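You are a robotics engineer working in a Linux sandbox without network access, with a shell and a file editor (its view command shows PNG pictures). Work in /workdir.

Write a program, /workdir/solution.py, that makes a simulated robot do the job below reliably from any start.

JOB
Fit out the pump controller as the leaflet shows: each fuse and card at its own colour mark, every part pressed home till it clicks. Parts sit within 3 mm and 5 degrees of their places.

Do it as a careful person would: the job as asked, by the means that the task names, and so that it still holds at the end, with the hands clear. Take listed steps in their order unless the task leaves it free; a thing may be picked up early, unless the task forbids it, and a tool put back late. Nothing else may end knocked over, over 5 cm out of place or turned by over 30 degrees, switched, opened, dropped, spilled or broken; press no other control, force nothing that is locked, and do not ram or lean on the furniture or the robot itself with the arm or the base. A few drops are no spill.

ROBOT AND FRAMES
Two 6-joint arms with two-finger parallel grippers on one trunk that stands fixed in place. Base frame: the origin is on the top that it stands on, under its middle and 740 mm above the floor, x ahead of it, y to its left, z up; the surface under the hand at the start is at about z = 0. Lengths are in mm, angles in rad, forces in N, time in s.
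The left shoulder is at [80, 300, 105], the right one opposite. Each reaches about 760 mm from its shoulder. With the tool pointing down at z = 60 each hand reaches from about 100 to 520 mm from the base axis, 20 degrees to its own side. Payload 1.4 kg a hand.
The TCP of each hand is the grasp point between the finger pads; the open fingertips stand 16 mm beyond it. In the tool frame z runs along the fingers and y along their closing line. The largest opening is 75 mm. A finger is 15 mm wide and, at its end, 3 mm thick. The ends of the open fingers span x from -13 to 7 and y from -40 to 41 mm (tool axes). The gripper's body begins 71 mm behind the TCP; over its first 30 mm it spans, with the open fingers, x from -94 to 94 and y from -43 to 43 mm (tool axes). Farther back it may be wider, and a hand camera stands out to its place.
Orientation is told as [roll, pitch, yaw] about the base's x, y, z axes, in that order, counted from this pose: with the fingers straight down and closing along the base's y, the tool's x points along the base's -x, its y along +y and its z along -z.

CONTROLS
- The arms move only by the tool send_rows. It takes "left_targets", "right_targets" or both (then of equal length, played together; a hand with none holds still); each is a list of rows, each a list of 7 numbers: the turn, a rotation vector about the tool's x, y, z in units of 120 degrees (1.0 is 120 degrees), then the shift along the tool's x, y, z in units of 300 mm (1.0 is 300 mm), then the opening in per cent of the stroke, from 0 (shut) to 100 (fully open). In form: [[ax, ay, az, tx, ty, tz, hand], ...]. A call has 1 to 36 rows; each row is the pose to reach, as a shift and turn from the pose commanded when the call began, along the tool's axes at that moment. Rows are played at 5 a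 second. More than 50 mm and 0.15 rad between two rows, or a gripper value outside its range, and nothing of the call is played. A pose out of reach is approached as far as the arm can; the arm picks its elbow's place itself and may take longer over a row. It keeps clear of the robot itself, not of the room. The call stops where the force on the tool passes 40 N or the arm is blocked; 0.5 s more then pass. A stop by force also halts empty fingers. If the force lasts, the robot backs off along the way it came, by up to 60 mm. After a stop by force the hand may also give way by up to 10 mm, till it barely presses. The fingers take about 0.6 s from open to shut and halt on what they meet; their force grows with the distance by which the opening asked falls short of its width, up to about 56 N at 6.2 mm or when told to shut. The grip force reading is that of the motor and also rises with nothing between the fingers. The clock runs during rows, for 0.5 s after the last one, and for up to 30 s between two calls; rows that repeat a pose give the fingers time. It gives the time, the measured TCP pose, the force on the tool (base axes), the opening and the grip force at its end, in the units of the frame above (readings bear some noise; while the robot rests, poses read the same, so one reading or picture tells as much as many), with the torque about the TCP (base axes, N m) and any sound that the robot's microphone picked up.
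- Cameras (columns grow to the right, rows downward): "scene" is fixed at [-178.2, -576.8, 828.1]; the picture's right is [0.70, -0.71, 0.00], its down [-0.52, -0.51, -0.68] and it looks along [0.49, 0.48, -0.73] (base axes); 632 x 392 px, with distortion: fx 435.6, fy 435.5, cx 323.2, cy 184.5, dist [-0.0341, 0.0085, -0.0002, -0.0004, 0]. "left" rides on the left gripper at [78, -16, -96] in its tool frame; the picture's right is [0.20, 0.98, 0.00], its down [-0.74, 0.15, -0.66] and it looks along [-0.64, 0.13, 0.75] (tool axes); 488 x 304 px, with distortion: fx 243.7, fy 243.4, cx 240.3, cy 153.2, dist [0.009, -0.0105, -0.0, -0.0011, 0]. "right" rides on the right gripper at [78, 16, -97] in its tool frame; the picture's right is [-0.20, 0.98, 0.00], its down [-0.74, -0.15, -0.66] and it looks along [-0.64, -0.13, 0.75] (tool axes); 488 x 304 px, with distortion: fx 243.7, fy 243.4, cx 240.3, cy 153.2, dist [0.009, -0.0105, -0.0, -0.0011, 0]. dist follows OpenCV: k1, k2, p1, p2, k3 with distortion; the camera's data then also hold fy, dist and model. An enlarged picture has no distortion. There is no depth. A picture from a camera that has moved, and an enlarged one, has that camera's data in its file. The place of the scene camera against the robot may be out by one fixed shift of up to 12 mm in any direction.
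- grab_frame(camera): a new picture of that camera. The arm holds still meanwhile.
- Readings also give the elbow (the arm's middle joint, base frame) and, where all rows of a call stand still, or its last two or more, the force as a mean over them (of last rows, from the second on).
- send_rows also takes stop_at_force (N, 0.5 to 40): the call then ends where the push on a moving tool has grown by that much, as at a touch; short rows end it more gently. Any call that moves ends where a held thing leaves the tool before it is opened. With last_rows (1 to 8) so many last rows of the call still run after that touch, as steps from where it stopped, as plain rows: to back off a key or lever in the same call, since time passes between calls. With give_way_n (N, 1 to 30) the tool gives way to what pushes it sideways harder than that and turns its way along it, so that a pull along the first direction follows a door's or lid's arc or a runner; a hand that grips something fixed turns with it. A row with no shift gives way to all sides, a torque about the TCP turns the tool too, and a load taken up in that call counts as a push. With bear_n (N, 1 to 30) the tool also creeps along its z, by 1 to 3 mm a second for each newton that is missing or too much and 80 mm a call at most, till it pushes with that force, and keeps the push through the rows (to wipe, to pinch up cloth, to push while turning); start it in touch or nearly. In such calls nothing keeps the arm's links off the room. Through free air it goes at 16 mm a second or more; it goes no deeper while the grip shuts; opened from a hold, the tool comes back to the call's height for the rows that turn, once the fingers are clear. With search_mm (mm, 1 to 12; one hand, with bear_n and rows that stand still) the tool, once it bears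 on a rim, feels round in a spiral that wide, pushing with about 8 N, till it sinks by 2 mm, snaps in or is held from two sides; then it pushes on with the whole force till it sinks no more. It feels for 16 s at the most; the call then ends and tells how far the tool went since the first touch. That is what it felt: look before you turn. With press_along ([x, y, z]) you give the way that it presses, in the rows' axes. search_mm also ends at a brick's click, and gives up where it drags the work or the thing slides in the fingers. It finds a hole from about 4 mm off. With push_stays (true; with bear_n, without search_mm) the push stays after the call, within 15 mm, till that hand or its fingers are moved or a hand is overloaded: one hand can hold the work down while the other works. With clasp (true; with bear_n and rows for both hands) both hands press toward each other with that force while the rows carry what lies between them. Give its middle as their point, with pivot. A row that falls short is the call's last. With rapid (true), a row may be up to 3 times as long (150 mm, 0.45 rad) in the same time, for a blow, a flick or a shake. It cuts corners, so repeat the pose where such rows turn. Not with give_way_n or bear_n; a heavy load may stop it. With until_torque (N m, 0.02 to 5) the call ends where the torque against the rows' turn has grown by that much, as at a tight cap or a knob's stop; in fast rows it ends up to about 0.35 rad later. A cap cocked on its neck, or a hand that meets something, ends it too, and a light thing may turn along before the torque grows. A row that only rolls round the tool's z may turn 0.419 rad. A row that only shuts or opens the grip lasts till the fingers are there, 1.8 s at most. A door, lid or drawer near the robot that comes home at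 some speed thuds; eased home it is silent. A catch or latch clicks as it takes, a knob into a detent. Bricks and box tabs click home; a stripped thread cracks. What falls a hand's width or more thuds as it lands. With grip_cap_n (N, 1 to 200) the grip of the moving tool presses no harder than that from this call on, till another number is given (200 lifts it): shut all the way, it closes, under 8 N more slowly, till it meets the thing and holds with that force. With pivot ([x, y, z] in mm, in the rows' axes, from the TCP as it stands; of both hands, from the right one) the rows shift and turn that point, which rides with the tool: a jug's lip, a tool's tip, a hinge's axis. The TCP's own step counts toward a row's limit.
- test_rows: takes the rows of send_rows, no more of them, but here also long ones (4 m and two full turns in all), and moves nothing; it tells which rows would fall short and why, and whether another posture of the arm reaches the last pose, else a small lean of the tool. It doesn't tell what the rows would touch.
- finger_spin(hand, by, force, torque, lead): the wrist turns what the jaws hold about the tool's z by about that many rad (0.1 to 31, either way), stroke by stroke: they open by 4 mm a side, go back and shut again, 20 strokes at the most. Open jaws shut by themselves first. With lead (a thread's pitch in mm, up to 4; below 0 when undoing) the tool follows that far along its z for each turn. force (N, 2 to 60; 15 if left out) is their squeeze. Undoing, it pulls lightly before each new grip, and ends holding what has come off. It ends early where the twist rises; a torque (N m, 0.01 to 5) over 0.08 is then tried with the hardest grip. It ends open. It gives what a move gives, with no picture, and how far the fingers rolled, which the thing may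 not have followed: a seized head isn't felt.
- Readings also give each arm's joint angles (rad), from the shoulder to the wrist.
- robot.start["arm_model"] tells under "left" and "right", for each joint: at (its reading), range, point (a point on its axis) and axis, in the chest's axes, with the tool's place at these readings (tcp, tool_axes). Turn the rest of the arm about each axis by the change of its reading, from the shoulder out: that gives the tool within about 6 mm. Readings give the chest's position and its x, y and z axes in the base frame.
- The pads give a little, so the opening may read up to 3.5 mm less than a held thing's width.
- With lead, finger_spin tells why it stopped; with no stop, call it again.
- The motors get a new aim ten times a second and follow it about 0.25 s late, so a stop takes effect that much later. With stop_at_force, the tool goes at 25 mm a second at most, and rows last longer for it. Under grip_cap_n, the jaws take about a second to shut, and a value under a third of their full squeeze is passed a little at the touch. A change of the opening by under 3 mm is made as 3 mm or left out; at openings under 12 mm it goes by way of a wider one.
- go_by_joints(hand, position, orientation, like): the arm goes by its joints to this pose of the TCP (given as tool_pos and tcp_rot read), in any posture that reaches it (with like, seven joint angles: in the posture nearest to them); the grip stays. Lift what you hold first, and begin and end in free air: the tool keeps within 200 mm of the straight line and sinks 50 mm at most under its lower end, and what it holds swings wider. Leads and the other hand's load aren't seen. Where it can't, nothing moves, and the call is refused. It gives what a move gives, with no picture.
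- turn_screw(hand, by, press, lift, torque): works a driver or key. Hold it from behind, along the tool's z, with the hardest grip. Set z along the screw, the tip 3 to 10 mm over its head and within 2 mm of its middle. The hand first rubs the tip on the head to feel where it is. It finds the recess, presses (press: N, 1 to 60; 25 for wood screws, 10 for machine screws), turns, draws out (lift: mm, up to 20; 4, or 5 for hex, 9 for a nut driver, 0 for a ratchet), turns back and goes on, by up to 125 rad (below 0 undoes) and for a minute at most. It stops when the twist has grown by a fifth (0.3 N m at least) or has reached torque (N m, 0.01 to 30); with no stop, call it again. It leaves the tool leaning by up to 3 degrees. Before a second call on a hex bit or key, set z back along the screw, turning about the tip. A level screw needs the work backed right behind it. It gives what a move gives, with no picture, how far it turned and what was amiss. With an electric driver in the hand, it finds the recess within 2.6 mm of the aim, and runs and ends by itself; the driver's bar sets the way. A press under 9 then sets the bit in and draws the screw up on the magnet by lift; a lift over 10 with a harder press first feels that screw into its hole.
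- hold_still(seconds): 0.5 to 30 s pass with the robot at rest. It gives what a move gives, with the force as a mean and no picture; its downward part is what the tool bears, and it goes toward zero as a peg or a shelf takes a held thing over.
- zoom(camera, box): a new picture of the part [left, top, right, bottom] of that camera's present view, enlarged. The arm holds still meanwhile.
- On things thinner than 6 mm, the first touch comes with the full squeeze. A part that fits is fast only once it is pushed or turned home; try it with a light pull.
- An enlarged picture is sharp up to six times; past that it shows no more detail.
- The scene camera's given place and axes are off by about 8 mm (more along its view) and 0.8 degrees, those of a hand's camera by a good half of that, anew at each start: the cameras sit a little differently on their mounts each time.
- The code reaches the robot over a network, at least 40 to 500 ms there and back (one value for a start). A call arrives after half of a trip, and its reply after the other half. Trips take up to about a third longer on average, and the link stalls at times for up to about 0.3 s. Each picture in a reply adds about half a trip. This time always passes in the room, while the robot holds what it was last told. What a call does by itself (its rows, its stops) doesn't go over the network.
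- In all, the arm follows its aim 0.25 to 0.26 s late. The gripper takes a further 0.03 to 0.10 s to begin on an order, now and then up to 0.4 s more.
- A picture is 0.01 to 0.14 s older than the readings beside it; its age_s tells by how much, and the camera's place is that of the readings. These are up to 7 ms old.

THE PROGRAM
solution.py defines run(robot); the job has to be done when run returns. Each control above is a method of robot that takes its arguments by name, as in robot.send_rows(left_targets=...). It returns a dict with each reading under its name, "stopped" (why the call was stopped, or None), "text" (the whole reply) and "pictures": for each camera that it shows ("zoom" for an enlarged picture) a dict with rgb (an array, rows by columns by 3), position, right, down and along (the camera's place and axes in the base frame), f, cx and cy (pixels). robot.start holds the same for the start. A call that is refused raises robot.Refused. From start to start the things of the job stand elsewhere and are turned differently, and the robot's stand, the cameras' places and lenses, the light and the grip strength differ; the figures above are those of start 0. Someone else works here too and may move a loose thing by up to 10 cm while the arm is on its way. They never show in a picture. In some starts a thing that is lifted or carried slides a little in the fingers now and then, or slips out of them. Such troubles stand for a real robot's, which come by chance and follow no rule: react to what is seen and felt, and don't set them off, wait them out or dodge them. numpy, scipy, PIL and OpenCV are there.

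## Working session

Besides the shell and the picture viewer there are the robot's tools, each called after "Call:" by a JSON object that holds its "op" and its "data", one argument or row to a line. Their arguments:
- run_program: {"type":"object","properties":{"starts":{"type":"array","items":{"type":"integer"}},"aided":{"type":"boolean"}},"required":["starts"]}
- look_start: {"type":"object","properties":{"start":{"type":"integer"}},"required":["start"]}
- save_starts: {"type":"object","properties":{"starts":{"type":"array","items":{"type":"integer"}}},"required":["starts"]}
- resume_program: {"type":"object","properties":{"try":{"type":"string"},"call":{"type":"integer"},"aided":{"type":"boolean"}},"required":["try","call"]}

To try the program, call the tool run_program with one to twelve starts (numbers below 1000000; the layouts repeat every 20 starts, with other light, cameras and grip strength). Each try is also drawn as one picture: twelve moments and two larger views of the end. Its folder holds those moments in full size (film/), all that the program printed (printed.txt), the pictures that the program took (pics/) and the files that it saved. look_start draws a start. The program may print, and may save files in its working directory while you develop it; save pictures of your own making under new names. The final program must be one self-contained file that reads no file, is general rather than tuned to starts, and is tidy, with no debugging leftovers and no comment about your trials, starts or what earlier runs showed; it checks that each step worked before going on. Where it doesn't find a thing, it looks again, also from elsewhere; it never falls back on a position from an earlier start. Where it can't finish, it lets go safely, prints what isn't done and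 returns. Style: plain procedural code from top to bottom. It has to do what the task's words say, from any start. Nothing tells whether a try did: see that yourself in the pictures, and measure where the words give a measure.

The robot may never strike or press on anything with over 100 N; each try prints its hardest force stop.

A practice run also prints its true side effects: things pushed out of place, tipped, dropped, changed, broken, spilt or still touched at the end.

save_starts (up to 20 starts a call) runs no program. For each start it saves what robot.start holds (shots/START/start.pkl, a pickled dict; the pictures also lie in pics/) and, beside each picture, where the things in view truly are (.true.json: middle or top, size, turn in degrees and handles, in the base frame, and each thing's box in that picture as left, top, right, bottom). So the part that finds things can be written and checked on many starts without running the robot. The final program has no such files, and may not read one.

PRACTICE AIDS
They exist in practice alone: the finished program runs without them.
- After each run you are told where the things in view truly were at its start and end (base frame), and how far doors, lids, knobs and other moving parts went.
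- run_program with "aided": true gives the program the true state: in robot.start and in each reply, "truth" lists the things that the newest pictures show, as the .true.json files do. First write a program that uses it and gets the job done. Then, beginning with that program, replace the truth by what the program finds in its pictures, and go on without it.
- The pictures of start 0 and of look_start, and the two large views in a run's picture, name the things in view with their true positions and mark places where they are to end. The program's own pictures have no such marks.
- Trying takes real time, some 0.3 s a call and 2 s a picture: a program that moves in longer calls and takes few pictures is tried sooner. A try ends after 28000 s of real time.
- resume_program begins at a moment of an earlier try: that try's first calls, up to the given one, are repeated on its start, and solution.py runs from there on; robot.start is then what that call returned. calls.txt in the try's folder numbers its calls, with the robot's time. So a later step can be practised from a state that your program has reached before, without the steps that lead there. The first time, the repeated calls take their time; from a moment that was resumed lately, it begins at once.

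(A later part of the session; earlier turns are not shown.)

```bash
cd /workdir; cat src/c_vision.py src/d_parts.py
```

```text
# ---------------------------------------------------------------- drawing the models into a view

CORNERS = np.array(list(itertools.product((0, 1), repeat=3)))
EDGES = np.array([(a, b) for a in range(8) for b in range(a) if np.abs(CORNERS[a] - CORNERS[b]).sum() == 1])


def solid(rows):
    lo = np.array([row[1] for row in rows], float)
    hi = np.array([row[2] for row in rows], float)
    corners = lo[:, None] + CORNERS * (hi - lo)[:, None]
    hard = (hi - lo).min(1) > 0.2
    ends = corners[:, EDGES].reshape(-1, 2, 3)
    owner = np.repeat(np.arange(len(rows)), 12)
    thin = (hi - lo).argmin(1)[owner]
    keep = hard[owner] | (np.tile(CORNERS[EDGES].min(1), (len(rows), 1))[np.arange(len(owner)), thin] == 1)
    return dict(lo=lo, hi=hi, corners=corners, hard=hard, ends=ends[keep], owner=owner[keep],
                colour=np.array([list(COLOURS).index(row[0]) for row in rows]),
                middle=(lo.min(0) + hi.max(0)) / 2, size=hi.max(0) - lo.min(0))


def project(view, points):
    """Pixels of points that are given in the camera's frame."""
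    return points[..., :2] * (view["f"] / np.maximum(points[..., 2:], 1.0)) + view["c"]


def cast(view, scene, pixels):
    """What each pixel's ray meets first. A scene is a list of (model, pose in the camera's frame)."""
    n = len(pixels)
    rays = np.c_[(pixels - view["c"]) / view["f"], np.ones(n)]
    hit = dict(depth=np.full(n, 1e5), thing=np.full(n, -1), box=np.zeros(n, int), colour=np.full(n, TABLE),
               normal=np.zeros((n, 3)), face=np.zeros(n, int))
    if n == 0:
        return hit
    first, last = pixels.min(0), pixels.max(0)
    for index, (model, T) in enumerate(scene):
        corners = apply(T, model["corners"])
        flat = project(view, corners)
        low, high = flat.min(1), flat.max(1)
        behind = corners[..., 2].min(1) < 1
        low[behind], high[behind] = -1e5, 1e5
        boxes = np.flatnonzero((corners[..., 2].max(1) > 1) & (low <= last).all(1) & (high >= first).all(1))
        if len(boxes) == 0:
            continue
        u, v = pixels[:, :1], pixels[:, 1:]
        ray, box = np.nonzero((u >= low[boxes, 0]) & (u <= high[boxes, 0]) & (v >= low[boxes, 1]) & (v <= high[boxes, 1]))
        box = boxes[box]
        origin = -T[:3, :3].T @ T[:3, 3]
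        slope = (1 / (rays @ T[:3, :3] + 1e-12))[ray]
        a, b = (model["lo"] - origin)[box] * slope, (model["hi"] - origin)[box] * slope
        enter, leave = np.minimum(a, b), np.maximum(a, b)
        depth = np.maximum(np.maximum(enter[:, 0], enter[:, 1]), enter[:, 2])
        out = np.minimum(np.minimum(leave[:, 0], leave[:, 1]), leave[:, 2])
        good = np.flatnonzero((depth < out) & (depth > 0) & (depth < hit["depth"][ray]))
        good = good[np.argsort(-depth[good])]
        r, axis = ray[good], enter[good].argmax(1)
        sign = -np.sign(slope[good, axis])
        hit["depth"][r], hit["thing"][r], hit["box"][r] = depth[good], index, box[good]
        hit["colour"][r], hit["face"][r] = model["colour"][box[good]], 2 * axis + (sign > 0)
        hit["normal"][r] = T[:3, :3].T[axis] * sign[:, None]
    return hit


def shaded(view, hit):
    """The colour that a ray's surface is expected to have."""
    up = np.where(hit["thing"] < 0, 1.0, hit["normal"] @ view["up"])
    return ALBEDO[hit["colour"]] * (0.62 + 0.38 * np.maximum(up, -0.3))[:, None]


def outline(view, scene, index, spacing):
    """Points on the visible edges of one thing, with the colours that are expected on either side."""
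    model, T = scene[index]
    ends = apply(T, model["ends"])
    a, b = ends[:, 0], ends[:, 1]
    height, width = view["rgb"].shape[:2]
    t0, t1 = np.zeros(len(a)), np.ones(len(a))
    for side in ((view["f"], 0, view["c"][0] - 3), (-view["f"], 0, width - 4 - view["c"][0]),
                 (0, view["f"], view["c"][1] - 3), (0, -view["f"], height - 4 - view["c"][1])):
        da, db = a @ side, b @ side
        cut = da / (da - db + 1e-9)
        t0 = np.where(da < 0, np.maximum(t0, np.where(db < 0, 2, cut)), t0)
        t1 = np.where(db < 0, np.minimum(t1, cut), t1)
    a, b = a + (b - a) * t0[:, None], a + (b - a) * t1[:, None]
    run = project(view, b) - project(view, a)
    length = np.where(t1 > t0, np.linalg.norm(run, axis=1), 0)
    count = np.where(length > 3, np.maximum(length // spacing, 1), 0).astype(int)
    edge = np.repeat(np.arange(len(a)), count)
    part = (np.arange(len(edge)) - (np.cumsum(count) - count)[edge] + 0.5) / count[edge]
    part = part * a[edge, 2] / (part * a[edge, 2] + (1 - part) * b[edge, 2])
    points = a[edge] + (b - a)[edge] * part[:, None]
    pixels, across = project(view, points), unit(run)[edge][:, ::-1] * (1, -1)
    hit = cast(view, scene, np.r_[pixels - across * 1.2, pixels + across * 1.2])
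    n = len(edge)
    own = ((hit["thing"] == index) & (hit["box"] == np.tile(model["owner"][edge], 2))).reshape(2, n)
    offset = (hit["depth"].reshape(2, n) - points[:, 2]) / (points[:, 2] / view["f"])
    colour, normal = hit["colour"].reshape(2, n), hit["normal"].reshape(2, n, 3)
    crease = (normal[0] * normal[1]).sum(1) < 0.9
    keep = (own & (np.abs(offset) < 6)).any(0) & (offset > -6).all(0) & ((colour[0] != colour[1]) | crease)
    keep &= (colour != HIDDEN).all(0)
    expected = np.diff(shaded(view, hit).reshape(2, n, 3), axis=0)[0] * ~FICKLE[colour].any(0)[:, None]
    return dict(points=apply(inverse(T), points[keep]), pixels=pixels[keep], across=across[keep], change=expected[keep])


def sample(image, pixels):
    flat = pixels.reshape(len(pixels), -1, 2).astype(np.float32)
    return cv2.remap(image, flat, None, cv2.INTER_LINEAR, borderMode=cv2.BORDER_REPLICATE).reshape(*pixels.shape[:-1], -1)


def match_edges(view, line, reach):
    """For each outline point: how far across it the picture shows the edge, and how clearly."""
    steps = np.arange(-reach - 2, reach + 3)
    along = line["across"][:, ::-1] * (1, -1)
    grid = (line["pixels"][:, None, None] + steps[:, None, None] * line["across"][:, None, None]
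            + np.array([-1.5, 0, 1.5])[:, None] * along[:, None, None])
    profile = sample(view["image"], grid).mean(2)
    change = (profile[:, 2:] - profile[:, :-2]) / (profile[:, 2:] + profile[:, :-2] + 0.5).mean(2, keepdims=True) ** 0.5
    size = np.linalg.norm(change, axis=2)
    expected = line["change"]
    sure = np.clip(np.linalg.norm(expected, axis=1) / 0.3 - 0.4, 0, 1)[:, None]
    agree = (unit(change) * unit(expected)[:, None]).sum(2)
    peak = (size[:, 1:-1] >= size[:, :-2]) & (size[:, 1:-1] > size[:, 2:])
    clear = (size / (size + 0.06) * (1 - sure * np.clip(0.8 - agree, 0, 1)))[:, 1:-1] * peak
    best = (clear * np.exp(-0.5 * (steps[2:-2] / (0.5 + reach)) ** 2)).argmax(1)
    rows = np.arange(len(best))
    left, mid, right = size[rows, best], size[rows, best + 1], size[rows, best + 2]
    fine = np.clip(0.5 * (right - left) / np.maximum(2 * mid - left - right, 1e-6), -0.5, 0.5)
    return steps[2:-2][best] + fine, clear[rows, best]


def edge_rows(view, T, line, pivot):
    """How the outline's points move across it as the thing turns about a pivot and shifts, in its own axes."""
    points = apply(T, line["points"])
    pull = np.c_[line["across"], -(line["across"] * points[:, :2]).sum(1) / points[:, 2]] * (view["f"] / points[:, 2:])
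    pull = pull @ T[:3, :3]
    return np.c_[np.cross(line["points"] - pivot, pull), pull]


def nudge(T, step, pivot):
    return T @ shift(step[3:]) @ about(pivot, step[:3])


def departure(anchor, T, pivot):
    moved = inverse(anchor) @ T
    return np.r_[turn_vector(moved), apply(moved, pivot) - pivot]


def robust_step(rows, offsets, weights, reach, prior, drift):
    """The step that best explains the matched edges, weighed against a prior information matrix."""
    step = np.zeros(6)
    for scale in (reach, reach / 2 + 0.2, reach / 3 + 0.3, reach / 4 + 0.3):
        w = weights / (1 + ((offsets - rows @ step) / scale) ** 2) ** 2
        info = rows.T @ (rows * w[:, None]) / (0.5 + reach / 4) ** 2
        step = np.linalg.solve(info + prior, rows.T @ (w * offsets) / (0.5 + reach / 4) ** 2 - prior @ drift)
    return step, info


def fit_edges(shots, model, T, prior, reaches, pivot, anchor=None, spacing=7):
    """Refine a thing's pose. A shot is (view, camera pose, the other things in the camera's frame)."""
    anchor = T if anchor is None else anchor
    support, info, count = 0.0, np.zeros((6, 6)), 0
    for reach in reaches:
        rows, offsets, weights = [], [], []
        for view, camera, others in shots:
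            local = inverse(camera) @ T
            line = outline(view, [(model, local)] + others, 0, spacing)
            if len(line["pixels"]):
                offset, clear = match_edges(view, line, reach)
                rows.append(edge_rows(view, local, line, pivot))
                offsets.append(offset)
                weights.append(clear ** 2)
        if not rows:
            return dict(T=T, support=0.0, info=np.zeros((6, 6)), count=0)
        rows, offsets, weights = np.concatenate(rows), np.concatenate(offsets), np.concatenate(weights)
        step, info = robust_step(rows, offsets, weights, reach, prior, departure(anchor, T, pivot))
        T = nudge(T, step, pivot)
        support, count = np.mean(np.sqrt(weights) * np.exp(-0.5 * ((offsets - rows @ step) / 1.2) ** 2)), len(offsets)
    return dict(T=T, support=support, info=info, count=count)


def pixel_grid(view, step):
    height, width = view["rgb"].shape[:2]
    rows, columns = np.mgrid[step / 2:height:step, step / 2:width:step]
    return np.c_[columns.ravel(), rows.ravel()]


def tones(colours):
    """Two measures of hue and one of brightness, each in units of its usual scatter."""
    return np.log(colours + 0.04) @ np.array([[7, 0, -7], [-3.5, 7, -3.5], [0.7, 0.7, 0.7]], np.float32).T


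def best_turn(view, scene, spread):
    """The turn of the camera, by up to spread degrees, that lays the scene's colours best on the picture."""
    pixels = pixel_grid(view, 13)
    hit = cast(view, scene, pixels)
    keep = hit["colour"] != HIDDEN
    rays, expected = np.c_[(pixels - view["c"]) / view["f"], np.ones(len(pixels))][keep], tones(shaded(view, hit))[keep]
    image = tones(cv2.GaussianBlur(view["image"], (0, 0), 2.0))
    size, best = np.array(image.shape[1::-1]), np.zeros(3)
    for span, count in ((spread, int(spread / 1.5) * 2 + 1), (1.0, 5)):
        turns = best + DEG * np.array(list(itertools.product(np.linspace(-span, span, count), repeat=3)))
        flat = project(view, rays @ Rotation.from_rotvec(turns).as_matrix().transpose(0, 2, 1) * 100)
        inside = ((flat > 0) & (flat < size - 1)).all(2)
        miss = sample(image, flat) - expected
        miss -= np.median(miss[:, ::3], axis=1)[:, None]
        fit = np.exp(-0.5 * (miss ** 2).sum(2))
        best = turns[((fit * inside).sum(1) / (inside.sum(1) + 1)).argmax()]
    return pose(turn(-best))


# ---------------------------------------------------------------- colours

def tone_model(colour):
    """Middle and inverse scatter of a colour's tones under shade and sheen."""
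    shade, scatter = (0.92, 0.22) if colour <= MAT else (0.68, 0.42)
    middle = tones(ALBEDO[colour] * shade)
    light = tones(ALBEDO[colour] * shade * np.exp(scatter)) - middle
    sheen = middle * (1, 1, 0) * (0.1 if colour <= MAT else 0.17)
    noise = np.array([0.3, 0.16, 0.1]) * (1 if colour <= MAT else 1.1 + 0.12 / ALBEDO[colour].mean())
    return middle, np.linalg.cholesky(np.linalg.inv(np.outer(light, light) + np.outer(sheen, sheen) + np.diag(noise ** 2)))


TONE_MIDDLE, TONE_SCALE = (np.array(column, np.float32) for column in zip(*map(tone_model, range(len(COLOURS)))))
TONE_HEIGHT = np.linalg.det(TONE_SCALE) / 15


def likelihood(tone, colour):
    miss = tone - TONE_MIDDLE[colour]
    miss = miss @ TONE_SCALE[colour] if np.ndim(colour) == 0 else np.einsum("...i,...ij->...j", miss, TONE_SCALE[colour])
    return TONE_HEIGHT[colour] * (1 + np.einsum("...i,...i->...", miss, miss) / 5) ** -4 + np.float32(2e-4)


def odds(tone, known, colour):
    """How much better pixels fit a colour than what is known to be there; mirroring or printed faces may look like anything."""
    return np.clip(np.log(likelihood(tone, colour) / known), np.where(FICKLE[colour], -0.3, -3), 3)


def placed(things, camera):
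    to_camera = inverse(camera)
    return [(model, to_camera @ T) for model, T in things]


def background(view, things):
    """On the halved picture: how well each pixel fits the known things, and where a part could show."""
    height, width = (np.array(view["rgb"].shape[:2]) // 2)
    rows, columns = np.mgrid[:height, :width]
    pixels, camera = np.c_[columns.ravel(), rows.ravel()] * 2 + 0.5, view["camera"]
    scene = placed(things, camera)
    hits = [cast(view, scene, chunk) for chunk in np.array_split(pixels, 6)]
    colour = np.concatenate([hit["colour"] for hit in hits]).reshape(height, width)
    rays = np.c_[(pixels - view["c"]) / view["f"], np.ones(len(pixels))] @ camera[:3, :3].T
    foot = (camera[:3, 3] - rays * camera[2, 3] / np.minimum(rays[:, 2:], -1e-3)).reshape(height, width, 3)
    bench = (foot[..., :2] > BENCH[0]).all(2) & (foot[..., :2] < BENCH[1]).all(2)
    small = cv2.resize(view["image"][:height * 2, :width * 2], (width, height), interpolation=cv2.INTER_AREA)
    plain = (colour <= MAT) & bench
    if plain.sum() > 200:
        gain = np.float32(np.median(ALBEDO[colour[plain]].sum(1) / (small[plain].sum(1) + 0.01)) * 0.95)
        view["image"], small = view["image"] * gain, small * gain
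    tone = tones(small)
    known = np.full((height, width), 2e-4, np.float32)
    for index in np.unique(colour[colour != HIDDEN]):
        near = cv2.dilate(np.uint8(colour == index), np.ones((3, 3))) > 0
        known[near] = np.maximum(known[near], likelihood(tone[near], index))
    known += 0.02 * likelihood(tone, list(COLOURS).index("grey"))
    known[~bench] += 0.03
    free = cv2.erode(np.uint8(colour != HIDDEN), np.ones((3, 3)))
    view.update(tone=tone, known=known, open=free.astype(np.float32))
# ---------------------------------------------------------------- the parts, as boxes
# A part's frame has its origin where it meets the top of its socket, and the kit's axes once it is fitted.

CHIP = 0, -1.6, 22, 38


def pins(kind, colour, length, top=0):
    return [block(colour, x, y, long_x - 0.65, long_y - 0.65, -length, top)[0] for x, y, long_x, long_y in HOLES[kind]]


def part_rows(kind, own):
    if kind == "fuse":
        return block(own, 0, 0, 4.3, 18.2, 0, 9.4) + block(own, 0, 0, 5.05, 19, 9.4, 11.9) + pins(kind, "metal", 7.1)
    if kind == "plug":
        rows = block("green", 0, 0, 6.35, 18.8, -7.9, 0) + block("green", -1.9, 0, 13.9, 20.3, 0, 12.5) + block("green", -1.2, 0, 12.5, 20.3, 12.5, 15)
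        for y in np.arange(-1.5, 2) * 5.08:
            rows += paint("pit", -1.1, y, 3.2, 3.2, 15) + block("pit", -8.86, y, 0.03, 3.4, 4.8, 8.2)
        return rows
    if kind == "relay":
        return (block("grey", 0, 0, 25.5, 25.5, 0, 3) + block("black", 0, 0, 25.3, 25.3, 3, 25.9) + pins(kind, "metal", 10.9)
                + paint("print", 0.5, 0, 19, 19, 25.9) + paint("orange", -11, 0, 1.9, 16.8, 25.9))
    if kind == "card":
        return block("card", 0, 0, 1.6, 64, 0, 26.9) + block(own, 0, 0, 10.9, 63.6, 26.9, 35.8) + pins(kind, "gold", 7.8)
    if kind == "converter":
        return (block("metal", 0, 0, 24.8, 31.8, 0.4, 12) + block("white", 0, 0, 22.9, 29.9, 12, 12.9)
                + paint("blue", 0, 12.9, 21, 2.8, 12.9) + pins(kind, "gold", 7, 0.4))
    if kind == "wireless":
        return block("purple", 0, 0, 34, 25, 2, 3.7) + block("metal", -3.05, 0, 19.8, 14.8, 3.7, 8.9) + pins(kind, "gold", 7, 4.7)
    if kind == "processor":
        rows = block("card", 0, 0, 34, 55.8, 2, 3.7) + block("black", *CHIP, 3.7, 10.9) + block("metal", 0, 24.2, 7.2, 7.7, 3.7, 6.2)
        for _, y, long_x, long_y in HOLES["cooler"]:
            rows += paint("hole", 0, CHIP[1] + y, long_x, long_y, 10.9)
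        return rows + paint("metal", *CHIP[:2], 17.2, 17.2, 10.9) + pins(kind, "gold", 7, 4.7)
    fins = [block("brass", 0, y, 21.9, 1.55, 2.85, 14.8)[0] for y in np.linspace(-18.25, 18.25, 9)]
    return block("brass", 0, 0, 21.9, 38, 0, 2.85) + fins + pins(kind, "black", 6)


def skin(model, step):
    """Points all over a model's boxes."""
    points = []
    for low, high in zip(model["lo"][model["hard"]], model["hi"][model["hard"]]):
        ticks = [np.linspace(a, b, int(np.ceil((b - a) / step)) + 1) if b - a > 1.3 else [(a + b) / 2] for a, b in zip(low, high)]
        grid = np.stack(np.meshgrid(*ticks), -1).reshape(-1, 3)
        points.append(grid[(np.minimum(grid - low, high - grid) < 0.7).any(1)])
    return np.concatenate(points)


def part_model(name):
    """Twins are the turns that leave a part as it is; mistakes are those that a picture may confuse with it."""
    kind = name.split()[-1]
    model = solid(part_rows(kind, name.split()[0]))
    middle, half = model["middle"], pose(turn(np.pi * EZ))
    mistakes = {"relay": [pose(turn(k * np.pi / 2 * EZ)) for k in (1, 2, 3)], "fuse": [about(middle, np.pi * EY)],
                "cooler": [about(middle, np.pi * EY)], "plug": [about(middle, np.pi * axis) for axis in (EX, EZ)]}
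    return dict(model, kind=kind, skin=skin(model, 5), twins=[np.eye(4), half][:1 + (kind in ("fuse", "cooler"))],
                mistakes=mistakes.get(kind, [about(middle, np.pi * EZ)]))


ORDER = (["wireless", "converter", "processor", "cooler"] + [colour + " fuse" for colour in FUSE_COLOURS]
         + ["plug"] * 4 + ["relay"] * 4 + [colour + " card" for colour in CARD_COLOURS])
MODELS = {name: part_model(name) for name in ORDER}
KIT = solid(kit_rows())
GROUND = {key: KIT[key][KIT["hard"]] for key in ("lo", "hi")}
```

```bash
cd /workdir; cat src/e_find.py src/f_arm.py
```

```text
# ---------------------------------------------------------------- finding a part's pose in a picture

CELLS, MARGIN, SPINS = 24, 7, 24
TEMPLATES = {}


def sphere(count):
    z = (np.arange(count) + 0.5) * 2 / count - 1
    angle = np.arange(count) * np.pi * (3 - 5 ** 0.5)
    return np.c_[np.sqrt(1 - z * z) * np.cos(angle), np.sqrt(1 - z * z) * np.sin(angle), z]


def facing(direction):
    """Axes whose z runs along a direction."""
    x = unit(np.cross(EY if abs(direction[1]) < 0.9 else EX, direction))
    return np.array([x, np.cross(direction, x), direction]).T


def pooled(image, factor):
    return cv2.resize(image, None, fx=1 / factor, fy=1 / factor, interpolation=cv2.INTER_AREA).reshape(
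        image.shape[0] // factor, image.shape[1] // factor, -1)


def templates(name):
    """A part's colours and edge directions on a coarse grid, as seen from all round."""
    model = MODELS[name]
    colours = list(dict.fromkeys(model["colour"]))
    kind = name.split()[-1]
    if kind not in TEMPLATES:
        cell, fine = np.linalg.norm(model["size"]) / (CELLS - 1), CELLS * 2
        view = dict(f=600 / cell, c=np.full(2, (fine - 1) / 2), rgb=np.zeros((fine, fine)), up=-EZ)
        pixels, turns, maps = pixel_grid(view, 1) - 0.5, [facing(d).T for d in sphere(220)], []
        for R in turns:
            scene = [(model, pose(R, 300 * EZ - R @ model["middle"]))]
            seen = cast(view, scene, pixels)["colour"].reshape(fine, fine, 1)
            line = outline(dict(view, f=view["f"] * 4, c=view["c"] * 4 + 1.5, rgb=np.zeros((fine * 4, fine * 4))), scene, 0, 3)
            edges = np.zeros((CELLS, CELLS, 4), np.float32)
            u, v = (line["pixels"] // 8).astype(int).T
            way = np.round(np.arctan2(line["across"][:, 1], line["across"][:, 0]) / (np.pi / 4)).astype(int) % 4
            np.add.at(edges, (v, u, way), 0.4)
            maps.append(np.dstack([pooled((seen == colours).astype(np.float32), 2), np.minimum(edges, 1)]).ravel())
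        TEMPLATES[kind] = cell, np.array(turns), np.array(maps, np.float16)
    return colours, *TEMPLATES[kind]


def evidence(view, colours):
    """For each pixel of the halved picture: how much better these colours fit than what is known to be there."""
    return np.stack([odds(view["tone"], view["known"], colour) * view["open"] for colour in colours], -1).astype(np.float32)


def rough_poses(view, name, place, count):
    """The poses near a place at which a part's templates fit best; half of them lie flat on a face."""
    colours, cell, turns, maps = templates(name)
    model, camera = MODELS[name], view["camera"]
    centre = apply(inverse(camera), place)
    distance, side = np.linalg.norm(centre), CELLS + 2 * MARGIN
    K = np.array([[view["f"], 0, view["c"][0]], [0, view["f"], view["c"][1]], [0, 0, 1]])
    step = cell / 3 / distance
    patch = np.array([[step, 0, -step * (side * 3 - 1) / 2], [0, step, -step * (side * 3 - 1) / 2], [0, 0, 1]])
    blur = max(0.3, 0.4 * step * view["f"])
    image = cv2.GaussianBlur(np.sqrt(view["image"] + 0.02), (0, 0), blur)
    votes = [cv2.GaussianBlur(layer, (0, 0), blur / 2) for layer in cv2.split(evidence(view, colours))]
    halve = np.array([[0.5, 0, -0.25], [0, 0.5, -0.25], [0, 0, 1]])
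    maps, scores, shifts, frames = maps.astype(np.float32), [], [], []
    for spin in np.arange(SPINS) * 2 * np.pi / SPINS:
        axes = facing(centre / distance) @ turn(spin * EZ)

        def warped(layer, to_layer, border):
            return cv2.warpPerspective(layer, to_layer @ axes @ patch, (side * 3, side * 3),
                                       flags=cv2.WARP_INVERSE_MAP | cv2.INTER_LINEAR, borderMode=border)

        small = warped(image, K, cv2.BORDER_REPLICATE)
        gx, gy = cv2.Sobel(small, -1, 1, 0) / 8, cv2.Sobel(small, -1, 0, 1) / 8
        along, skew, total = (gx * gx - gy * gy).sum(2), (2 * gx * gy).sum(2), (gx * gx + gy * gy).sum(2)
        edges = np.maximum(np.dstack([along, skew, -along, -skew]), 0) / (total + 0.02 ** 2)[..., None]
        edges = 2.5 * (pooled(cv2.dilate(edges, np.ones((3, 3))), 3) - 0.25)
        edges *= pooled(warped(view["open"], halve @ K, cv2.BORDER_CONSTANT), 3)
        features = np.dstack([pooled(warped(layer, halve @ K, cv2.BORDER_CONSTANT), 3) for layer in votes] + [edges])
        windows = np.lib.stride_tricks.sliding_window_view(features, (CELLS, CELLS, features.shape[2]))
        score = maps @ windows.reshape((2 * MARGIN + 1) ** 2, -1).T
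        scores.append(score.max(1))
        shifts.append(score.argmax(1))
        frames.append(camera[:3, :3] @ axes)
    scores, shifts = np.ravel(scores), np.ravel(shifts)
    rotations = (np.array(frames)[:, None] @ turns).reshape(-1, 3, 3)
    flat = np.abs(rotations[:, 2]).max(1) > np.cos(13 * DEG)
    chosen, found = [], []
    for n in range(count):
        free = np.ones(len(scores), bool) if n % 2 else flat.copy()
        for R in chosen:
            for twin in model["twins"]:
                free &= np.einsum("nij,ij->n", rotations, R @ twin[:3, :3]) < 1 + 2 * np.cos(25 * DEG)
        best = np.where(free, scores, -1e9).argmax()
        row, column = divmod(shifts[best], 2 * MARGIN + 1)
        ray = frames[best // len(turns)] @ ((column - MARGIN) * cell, (row - MARGIN) * cell, distance)
        chosen.append(rotations[best])
        found.append((scores[best] * cell ** 2, pose(rotations[best], camera[:3, 3] + ray - rotations[best] @ model["middle"])))
    return found


def information(angle, distance):
    return np.diag([1 / (angle * DEG) ** 2] * 3 + [1 / distance ** 2] * 3)


def shots_of(views, model, T):
    """The views as shots for fitting a part, each with the known boxes that lie near the part in the picture."""
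    shots = []
    for view in views:
        centre = apply(inverse(view["camera"]) @ T, model["middle"])
        others = []
        for other, local in placed(view["things"], view["camera"]):
            middles = apply(local, (other["lo"] + other["hi"]) / 2)
            off = np.linalg.norm(np.cross(middles, unit(centre)), axis=1) - np.linalg.norm(other["hi"] - other["lo"], axis=1) / 2
            keep = off < np.linalg.norm(model["size"]) / 2 + 15
            if keep.any():
                others.append(({key: other[key][keep] for key in ("lo", "hi", "corners", "colour")}, local))
        shots.append((view, view["camera"], others))
    return shots


def appraise(shots, model, T):
    """How well a pose explains the pictures: in all, and on average over its faces and its edges."""
    score, faces, edges = 0.0, [np.zeros(1)], [np.zeros(1)]
    for view, camera, others in shots:
        local = inverse(camera) @ T
        scene = [(model, local)] + others
        flat = project(view, apply(local, model["corners"].reshape(-1, 3))) / 2
        low, high = np.maximum(flat.min(0), 0).astype(int), np.minimum(flat.max(0) + 1, view["known"].shape[::-1]).astype(int)
        if (high <= low).any():
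            continue
        stride = int(np.sqrt(np.prod(high - low) / 1500)) + 1
        rows, columns = (grid.ravel() for grid in np.mgrid[low[1]:high[1]:stride, low[0]:high[0]:stride])
        hit = cast(view, scene, np.c_[columns, rows] * 2 + 0.5)
        own = (hit["thing"] == 0) & (view["open"][rows, columns] > 0)
        rows, columns = rows[own], columns[own]
        faces.append(odds(view["tone"][rows, columns], view["known"][rows, columns], hit["colour"][own]))
        scale = view["f"] / np.linalg.norm(apply(local, model["middle"]))
        line = outline(view, scene, 0, 2 + scale / 2)
        score += faces[-1].sum() * (2 * stride) ** 2
        if len(line["pixels"]):
            offset, clear = match_edges(view, line, 2 + int(scale / 3))
            edges.append(clear * np.exp(-0.5 * (offset / (0.8 + 0.15 * scale)) ** 2))
            score += (edges[-1] - 0.2).sum() * (2 + scale / 2) * (6 + 6 * scale)
    return dict(score=score, colour=np.concatenate(faces).mean(), support=np.concatenate(edges).mean())


def ground(points):
    """The height of the kit's top under points."""
    tops = GROUND
    inside = ((points[:, None, :2] > tops["lo"][:, :2]) & (points[:, None, :2] < tops["hi"][:, :2])).all(2)
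    return (inside * tops["hi"][:, 2]).max(1)


def lowered(model, T, eye):
    """The pose slid along the line of sight till the part rests on the kit."""
    way = unit(apply(T, model["middle"]) - eye)
    for _ in range(2):
        points = apply(T, model["skin"])
        T = shift(way * np.clip(np.sort(points[:, 2] - ground(points))[2], -12, 40) / max(-way[2], 0.3)) @ T
    return T


def refine(views, model, T, rough):
    """A lying part's pose fitted to the edges in the views, with its score."""
    eye = views[0]["camera"][:3, 3]
    if rough:
        T = lowered(model, T, eye)
    shots = shots_of(views, model, T)
    scale = views[0]["f"] / np.linalg.norm(apply(T, model["middle"]) - eye)
    for reaches in ((2.0, 1.5, 1.0), (0.8, 0.5, 0.3))[0 if rough else 1:]:
        prior = information(8, 4)
        prior[3:, 3:] += np.outer(T[2, :3], T[2, :3]) / 2.0 ** 2
        T = fit_edges(shots, model, T, prior, [int(2 + scale * reach) for reach in reaches], model["middle"], spacing=3 + scale)["T"]
    points = apply(T, model["skin"])
    return dict(appraise(shots, model, T), T=T, clearance=np.sort(points[:, 2] - ground(points))[2])


def identify(views, name, place, count=6):
    """The best fitting poses of a part near a place, the best first."""
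    model = MODELS[name]
    fits = [refine(views, model, T, True) for _, T in rough_poses(views[0], name, place, count)]
    for kind, top, _ in HOLDERS:
        if kind == model["kind"] and np.linalg.norm((place - top)[:2]) < 25:
            fits.append(refine(views, model, shift(top), False))
    best = max(fits, key=lambda fit: fit["score"])
    fits += [refine(views, model, best["T"] @ twist, False) for twist in model["mistakes"]]
    best = max(fits, key=lambda fit: fit["score"])
    return sorted(fits + [refine(views, model, best["T"], False)], key=lambda fit: -fit["score"])


def edge_maps(view, blur):
    """For six directions: how clearly an edge runs across that direction within so many pixels."""
    image = cv2.GaussianBlur(np.sqrt(view["image"] + 0.02), (0, 0), 0.5 + blur / 5)
    gx, gy = cv2.Sobel(image, -1, 1, 0) / 8, cv2.Sobel(image, -1, 0, 1) / 8
    along, skew, total = (gx * gx - gy * gy).sum(2), (2 * gx * gy).sum(2), (gx * gx + gy * gy).sum(2)
    total += (0.03 / (1 + blur / 5)) ** 2
    maps = [np.maximum(along * math.cos(k * np.pi / 3) + skew * math.sin(k * np.pi / 3), 0) / total for k in range(6)]
    return np.array([cv2.GaussianBlur(cv2.dilate(layer, np.ones((int(blur / 2) * 2 + 1,) * 2)), (0, 0), blur / 2) for layer in maps])


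def scan(shot, model, anchor, doubt, count):
    """Try many poses within the doubt round a pose; the few that lay the part's outline and colours best on the picture."""
    view, camera, others = shot
    local, middle, chance = inverse(camera) @ anchor, model["middle"], np.random.default_rng(0)
    scale, prior = view["f"] / np.linalg.norm(apply(local, middle)), np.linalg.inv(doubt)
    colours = np.unique(model["colour"])
    votes, best = evidence(view, colours), np.zeros((1, 6))
    for tries, stride, blur in ((3000, 100, 1.1), (1500, 0.8, 0.7), (1500, 0.4, 0.45), (1000, 0.2, 0.3), (1000, 0.1, 0.2)):
        now = nudge(local, best[0], middle)
        line = outline(view, [(model, now)] + others, 0, 2 + scale / 2)
        line = some(line, chance.permutation(len(line["points"]))[:160])
        pixels = project(view, apply(now, middle + chance.uniform(-0.5, 0.5, (120, 3)) * model["size"]))
        hit = cast(view, [(model, now)] + others, pixels)
        own, n = hit["thing"] == 0, len(line["points"])
        if n < 5 or not own.any():
            break
        faces = apply(inverse(now), (np.c_[(pixels - view["c"]) / view["f"], np.ones(len(pixels))] * hit["depth"][:, None])[own])
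        way = np.round(np.arctan2(line["across"][:, 1], line["across"][:, 0]) * 6 / np.pi).astype(int) % 6
        rows = edge_rows(view, now, line, middle) / (stride * scale)
        root = np.linalg.cholesky(np.linalg.inv(prior * (0.7 if stride > 1 else 2) + rows.T @ rows / n * 3))
        steps = np.r_[best, best[chance.integers(len(best), size=tries)] + chance.normal(size=(tries, 6)) @ root.T]
        turns = np.float32(local[:3, :3] @ Rotation.from_rotvec(steps[:, :3]).as_matrix())
        seen = np.float32(np.r_[line["points"], faces] - middle) @ turns.transpose(0, 2, 1) + np.float32(apply(local, middle + steps[:, 3:]))[:, None]
        u, v = np.moveaxis(np.clip(project(view, seen) + 0.5, 0, np.array(votes.shape[1::-1]) * 2 - 1).astype(int), -1, 0)
        edges = (edge_maps(view, 1 + blur * scale)[way, v[:, :n], u[:, :n]] - 0.3) * view["open"][v[:, :n] // 2, u[:, :n] // 2]
        hues = votes[v[:, n:] // 2, u[:, n:] // 2, np.searchsorted(colours, hit["colour"][own])]
        score = edges.mean(1) + 0.1 * hues.mean(1) - 0.003 * (steps @ prior * steps).sum(1)
        best = steps[np.argsort(-score)[:40]]
    found = []
    for step in best:
        if len(found) < count and all((step - other) @ prior @ (step - other) > 0.25 for other in found):
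            found.append(step)
    return [nudge(anchor, step, middle) for step in found]


def track(view, model, T, doubt):
    """A part's pose in a picture, given its last known pose and the doubt in that (a covariance in the part's axes)."""
    shots, prior, fits = shots_of([view], model, T), np.linalg.inv(doubt), []
    scale = view["f"] / np.linalg.norm(apply(inverse(view["camera"]) @ T, model["middle"]))
    reaches = [int(2 + scale * reach) for reach in (0.6, 0.5, 0.4, 0.3, 0.2, 0.2)]
    for guess in scan(shots[0], model, T, doubt, 3) + [T]:
        fit = fit_edges(shots, model, guess, prior * 2, reaches, model["middle"], T, 2 + scale / 2)
        fits.append(dict(fit, doubt=np.linalg.inv(prior + fit["info"] / 20), **appraise(shots, model, fit["T"])))
    return max(fits, key=lambda fit: fit["score"])
# ---------------------------------------------------------------- the arm's kinematics
# Joint angles here: bearing, shoulder, elbow and wrist pitch, wrist swing and roll; all zero for an arm stretched ahead.

SIDES = {"left": 1, "right": -1}
SHOULDER_OUT, SHOULDER_UP, UPPER_ARM, FOREARM, WRIST = 20.0, 105.0, 264.0, 252.2, 74.1
WRIST_IN_TOOL = np.array([-44.0, 0, -166.2])
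TIP = np.array([0, 0, 16.0])


def spun(axis, angle):
    R = np.zeros(np.shape(angle) + (3, 3))
    a, b = (axis + 1) % 3, (axis + 2) % 3
    R[..., axis, axis] = 1
    R[..., a, a] = R[..., b, b] = np.cos(angle)
    R[..., b, a], R[..., a, b] = np.sin(angle), -np.sin(angle)
    return R


def linkage(q):
    """Points on the joints, their axes and the tool's pose, from the arm's foot. Takes one posture or many."""
    q = np.moveaxis(q, -1, 0)
    plane = spun(2, q[0])
    upper, fore, link = (plane @ spun(1, pitch) for pitch in np.cumsum(q[1:4], 0))
    shoulder = plane @ (SHOULDER_OUT, 0, SHOULDER_UP)
    elbow = shoulder + UPPER_ARM * upper[..., 0]
    wrist = elbow + FOREARM * fore[..., 0]
    centre = wrist + WRIST * link[..., 0]
    T = np.zeros(q.shape[1:] + (4, 4))
    T[..., :3, :3] = link @ spun(1, np.pi / 2) @ spun(0, q[4]) @ spun(2, q[5])
    T[..., :3, 3], T[..., 3, 3] = centre - T[..., :3, :3] @ WRIST_IN_TOOL, 1
    axes = plane[..., 2], plane[..., 1], plane[..., 1], plane[..., 1], -link[..., 2], T[..., :3, 2]
    return np.stack([shoulder * EZ, shoulder, elbow, wrist, centre, centre], -2), np.stack(axes, -2), T


def forward(q):
    return linkage(q)[2]


def backward(T):
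    """The joint angles for tool poses, elbow up; out of reach, the elbow comes out straight."""
    centre = T[..., :3, 3] + T[..., :3, :3] @ WRIST_IN_TOOL
    bearing = np.arctan2(centre[..., 1], centre[..., 0])
    R = spun(2, -bearing) @ T[..., :3, :3]
    pitch = np.arctan2(-R[..., 2, 2], R[..., 0, 2])
    pitch += 2 * np.pi * (pitch < -2)
    R = spun(1, -pitch - np.pi / 2) @ R
    out = np.hypot(centre[..., 0], centre[..., 1]) - WRIST * np.cos(pitch) - SHOULDER_OUT
    up = centre[..., 2] + WRIST * np.sin(pitch) - SHOULDER_UP
    elbow = np.arccos(np.clip((out ** 2 + up ** 2 - UPPER_ARM ** 2 - FOREARM ** 2) / (2 * UPPER_ARM * FOREARM), -1, 1))
    shoulder = -np.arctan2(up, out) - np.arctan2(FOREARM * np.sin(elbow), UPPER_ARM + FOREARM * np.cos(elbow))
    shoulder -= 2 * np.pi * (shoulder > 1)
    swing, roll = np.arctan2(-R[..., 1, 2], R[..., 2, 2]), np.arctan2(-R[..., 0, 1], R[..., 0, 0])
    return np.stack([bearing, shoulder, elbow, pitch - shoulder - elbow, swing, roll], -1)


def gravity_torques(q):
    """The torques (N m) that the weights of the wrist and the hand put on the joints."""
    points, axes, T = linkage(q)
    masses = (((points[..., 1, :] + points[..., 2, :]) / 2, 1.0, 2), ((points[..., 2, :] + points[..., 3, :]) / 2, 0.8, 3),
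              (points[..., 4, :], 0.75, 4), (T[..., :3, :] @ (-40, 0, -85, 1), 0.7, 6))
    return sum((np.cross(place[..., None, :] - points, -9.81e-3 * mass * EZ) * axes).sum(-1) * (np.arange(6) < moved_by)
               for place, mass, moved_by in masses)


# ---------------------------------------------------------------- what the readings really mean
# A Kalman filter per arm learns, from its camera's pictures: the foot's place (0:6), joint offsets (6:12), sag under
# the arm's weight (12:18), the camera's mount (18:24) and what is left over near the present posture (24:30).

FIRST_DOUBT = np.r_[np.array([0.6, 0.6, 1.5]) * DEG, 20, 20, 4, np.array([0.7, 0.7, 0.7, 2.5, 2.5, 2.5]) * DEG,
                    np.array([0.001, 0.05, 0.05, 0.6, 0.4, 0.001]) * DEG, [0.5 * DEG] * 3, [5] * 3, [0.15 * DEG] * 3, [0.4] * 3]
LEFT_OVER = slice(24, 30)


def read_pose(reply, name):
    return pose(Rotation.from_euler("xyz", reply[name + "_tcp_rot"]).as_matrix() @ DOWN, reply[name + "_tool_pos"])


def camera_pose(picture):
    axes = Rotation.from_matrix(np.array([picture["right"], picture["down"], picture["along"]]).T).as_matrix()
    return pose(axes, picture["position"])


def new_arm(name, start, stand):
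    foot = shift(60, 300 * SIDES[name], 0)
    arm = dict(name=name, foot=foot, base=stand @ foot, state=np.zeros(30), doubt=np.diag(FIRST_DOUBT ** 2),
               mount=inverse(read_pose(start, name)) @ camera_pose(start["pictures"][name]),
               opening=FULL_OPENING, part=None, hues=[], fixes=0)
    take_reading(arm, start)
    arm["fixed_at"] = arm["q"]
    return arm


def take_reading(arm, reply):
    arm.update(q=backward(inverse(arm["foot"]) @ read_pose(reply, arm["name"])), width=reply[arm["name"] + "_width"])


def nearness(arm, q):
    return np.exp(-0.5 * np.sum((q - arm["fixed_at"]) ** 2, -1) / 0.45 ** 2)


def base_pose(arm, state):
    return arm["base"] @ pose(turn(state[:3]), state[3:6])


def tool_pose(arm, q=None, state=None):
    q, state = arm["q"] if q is None else q, arm["state"] if state is None else state
    T = base_pose(arm, state) @ forward(q + state[6:12] + state[12:18] * gravity_torques(q))
    return nudge(T, state[LEFT_OVER] * nearness(arm, q), TIP) if q.ndim == 1 else T


def mount_pose(arm, state=None):
    return nudge(np.eye(4), (arm["state"] if state is None else state)[18:24], TIP) @ arm["mount"]


def posture(arm, T):
    """The joint readings at which the tool truly has these poses."""
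    state = arm["state"]
    true = backward(inverse(base_pose(arm, state)) @ T)
    q = true - state[6:12] - state[12:18] * gravity_torques(true - state[6:12])
    return q + true - backward(inverse(base_pose(arm, state)) @ tool_pose(arm, q)) if q.ndim == 1 else q


def forget(arm):
    """Let the local remainder fade with the way that the arm has gone."""
    keep = np.ones(30)
    keep[LEFT_OVER] = 0.985 * nearness(arm, arm["q"])
    arm["state"], arm["fixed_at"] = arm["state"] * keep, arm["q"]
    arm["doubt"] = arm["doubt"] * np.outer(keep, keep) + np.diag((1 - keep ** 2) * FIRST_DOUBT ** 2)


def sensitivity(arm, seen, pivot):
    """A pose that depends on the filter's state, and how it moves with that state."""
    T = seen(arm["state"])
    moves = inverse(T) @ np.array([seen(arm["state"] + step) for step in np.diag(FIRST_DOUBT * 1e-3)])
    return T, np.c_[turn_vector(moves), moves[:, :3] @ np.r_[pivot, 1] - pivot].T / (FIRST_DOUBT * 1e-3)


def learn(arm, seen, pivot, fit):
    """Take in a pose that was fitted with the filter's own forecast as its prior."""
    for last in (False, False, True):
        T, H = sensitivity(arm, seen, pivot)
        prior = np.linalg.inv(H @ arm["doubt"] @ H.T)
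        gain = arm["doubt"] @ H.T @ prior
        arm["state"] = arm["state"] + gain @ departure(T, fit["T"], pivot)
        if last:
            arm["doubt"] = arm["doubt"] - gain @ (np.linalg.inv(prior) - np.linalg.inv(prior + fit["info"])) @ gain.T
```

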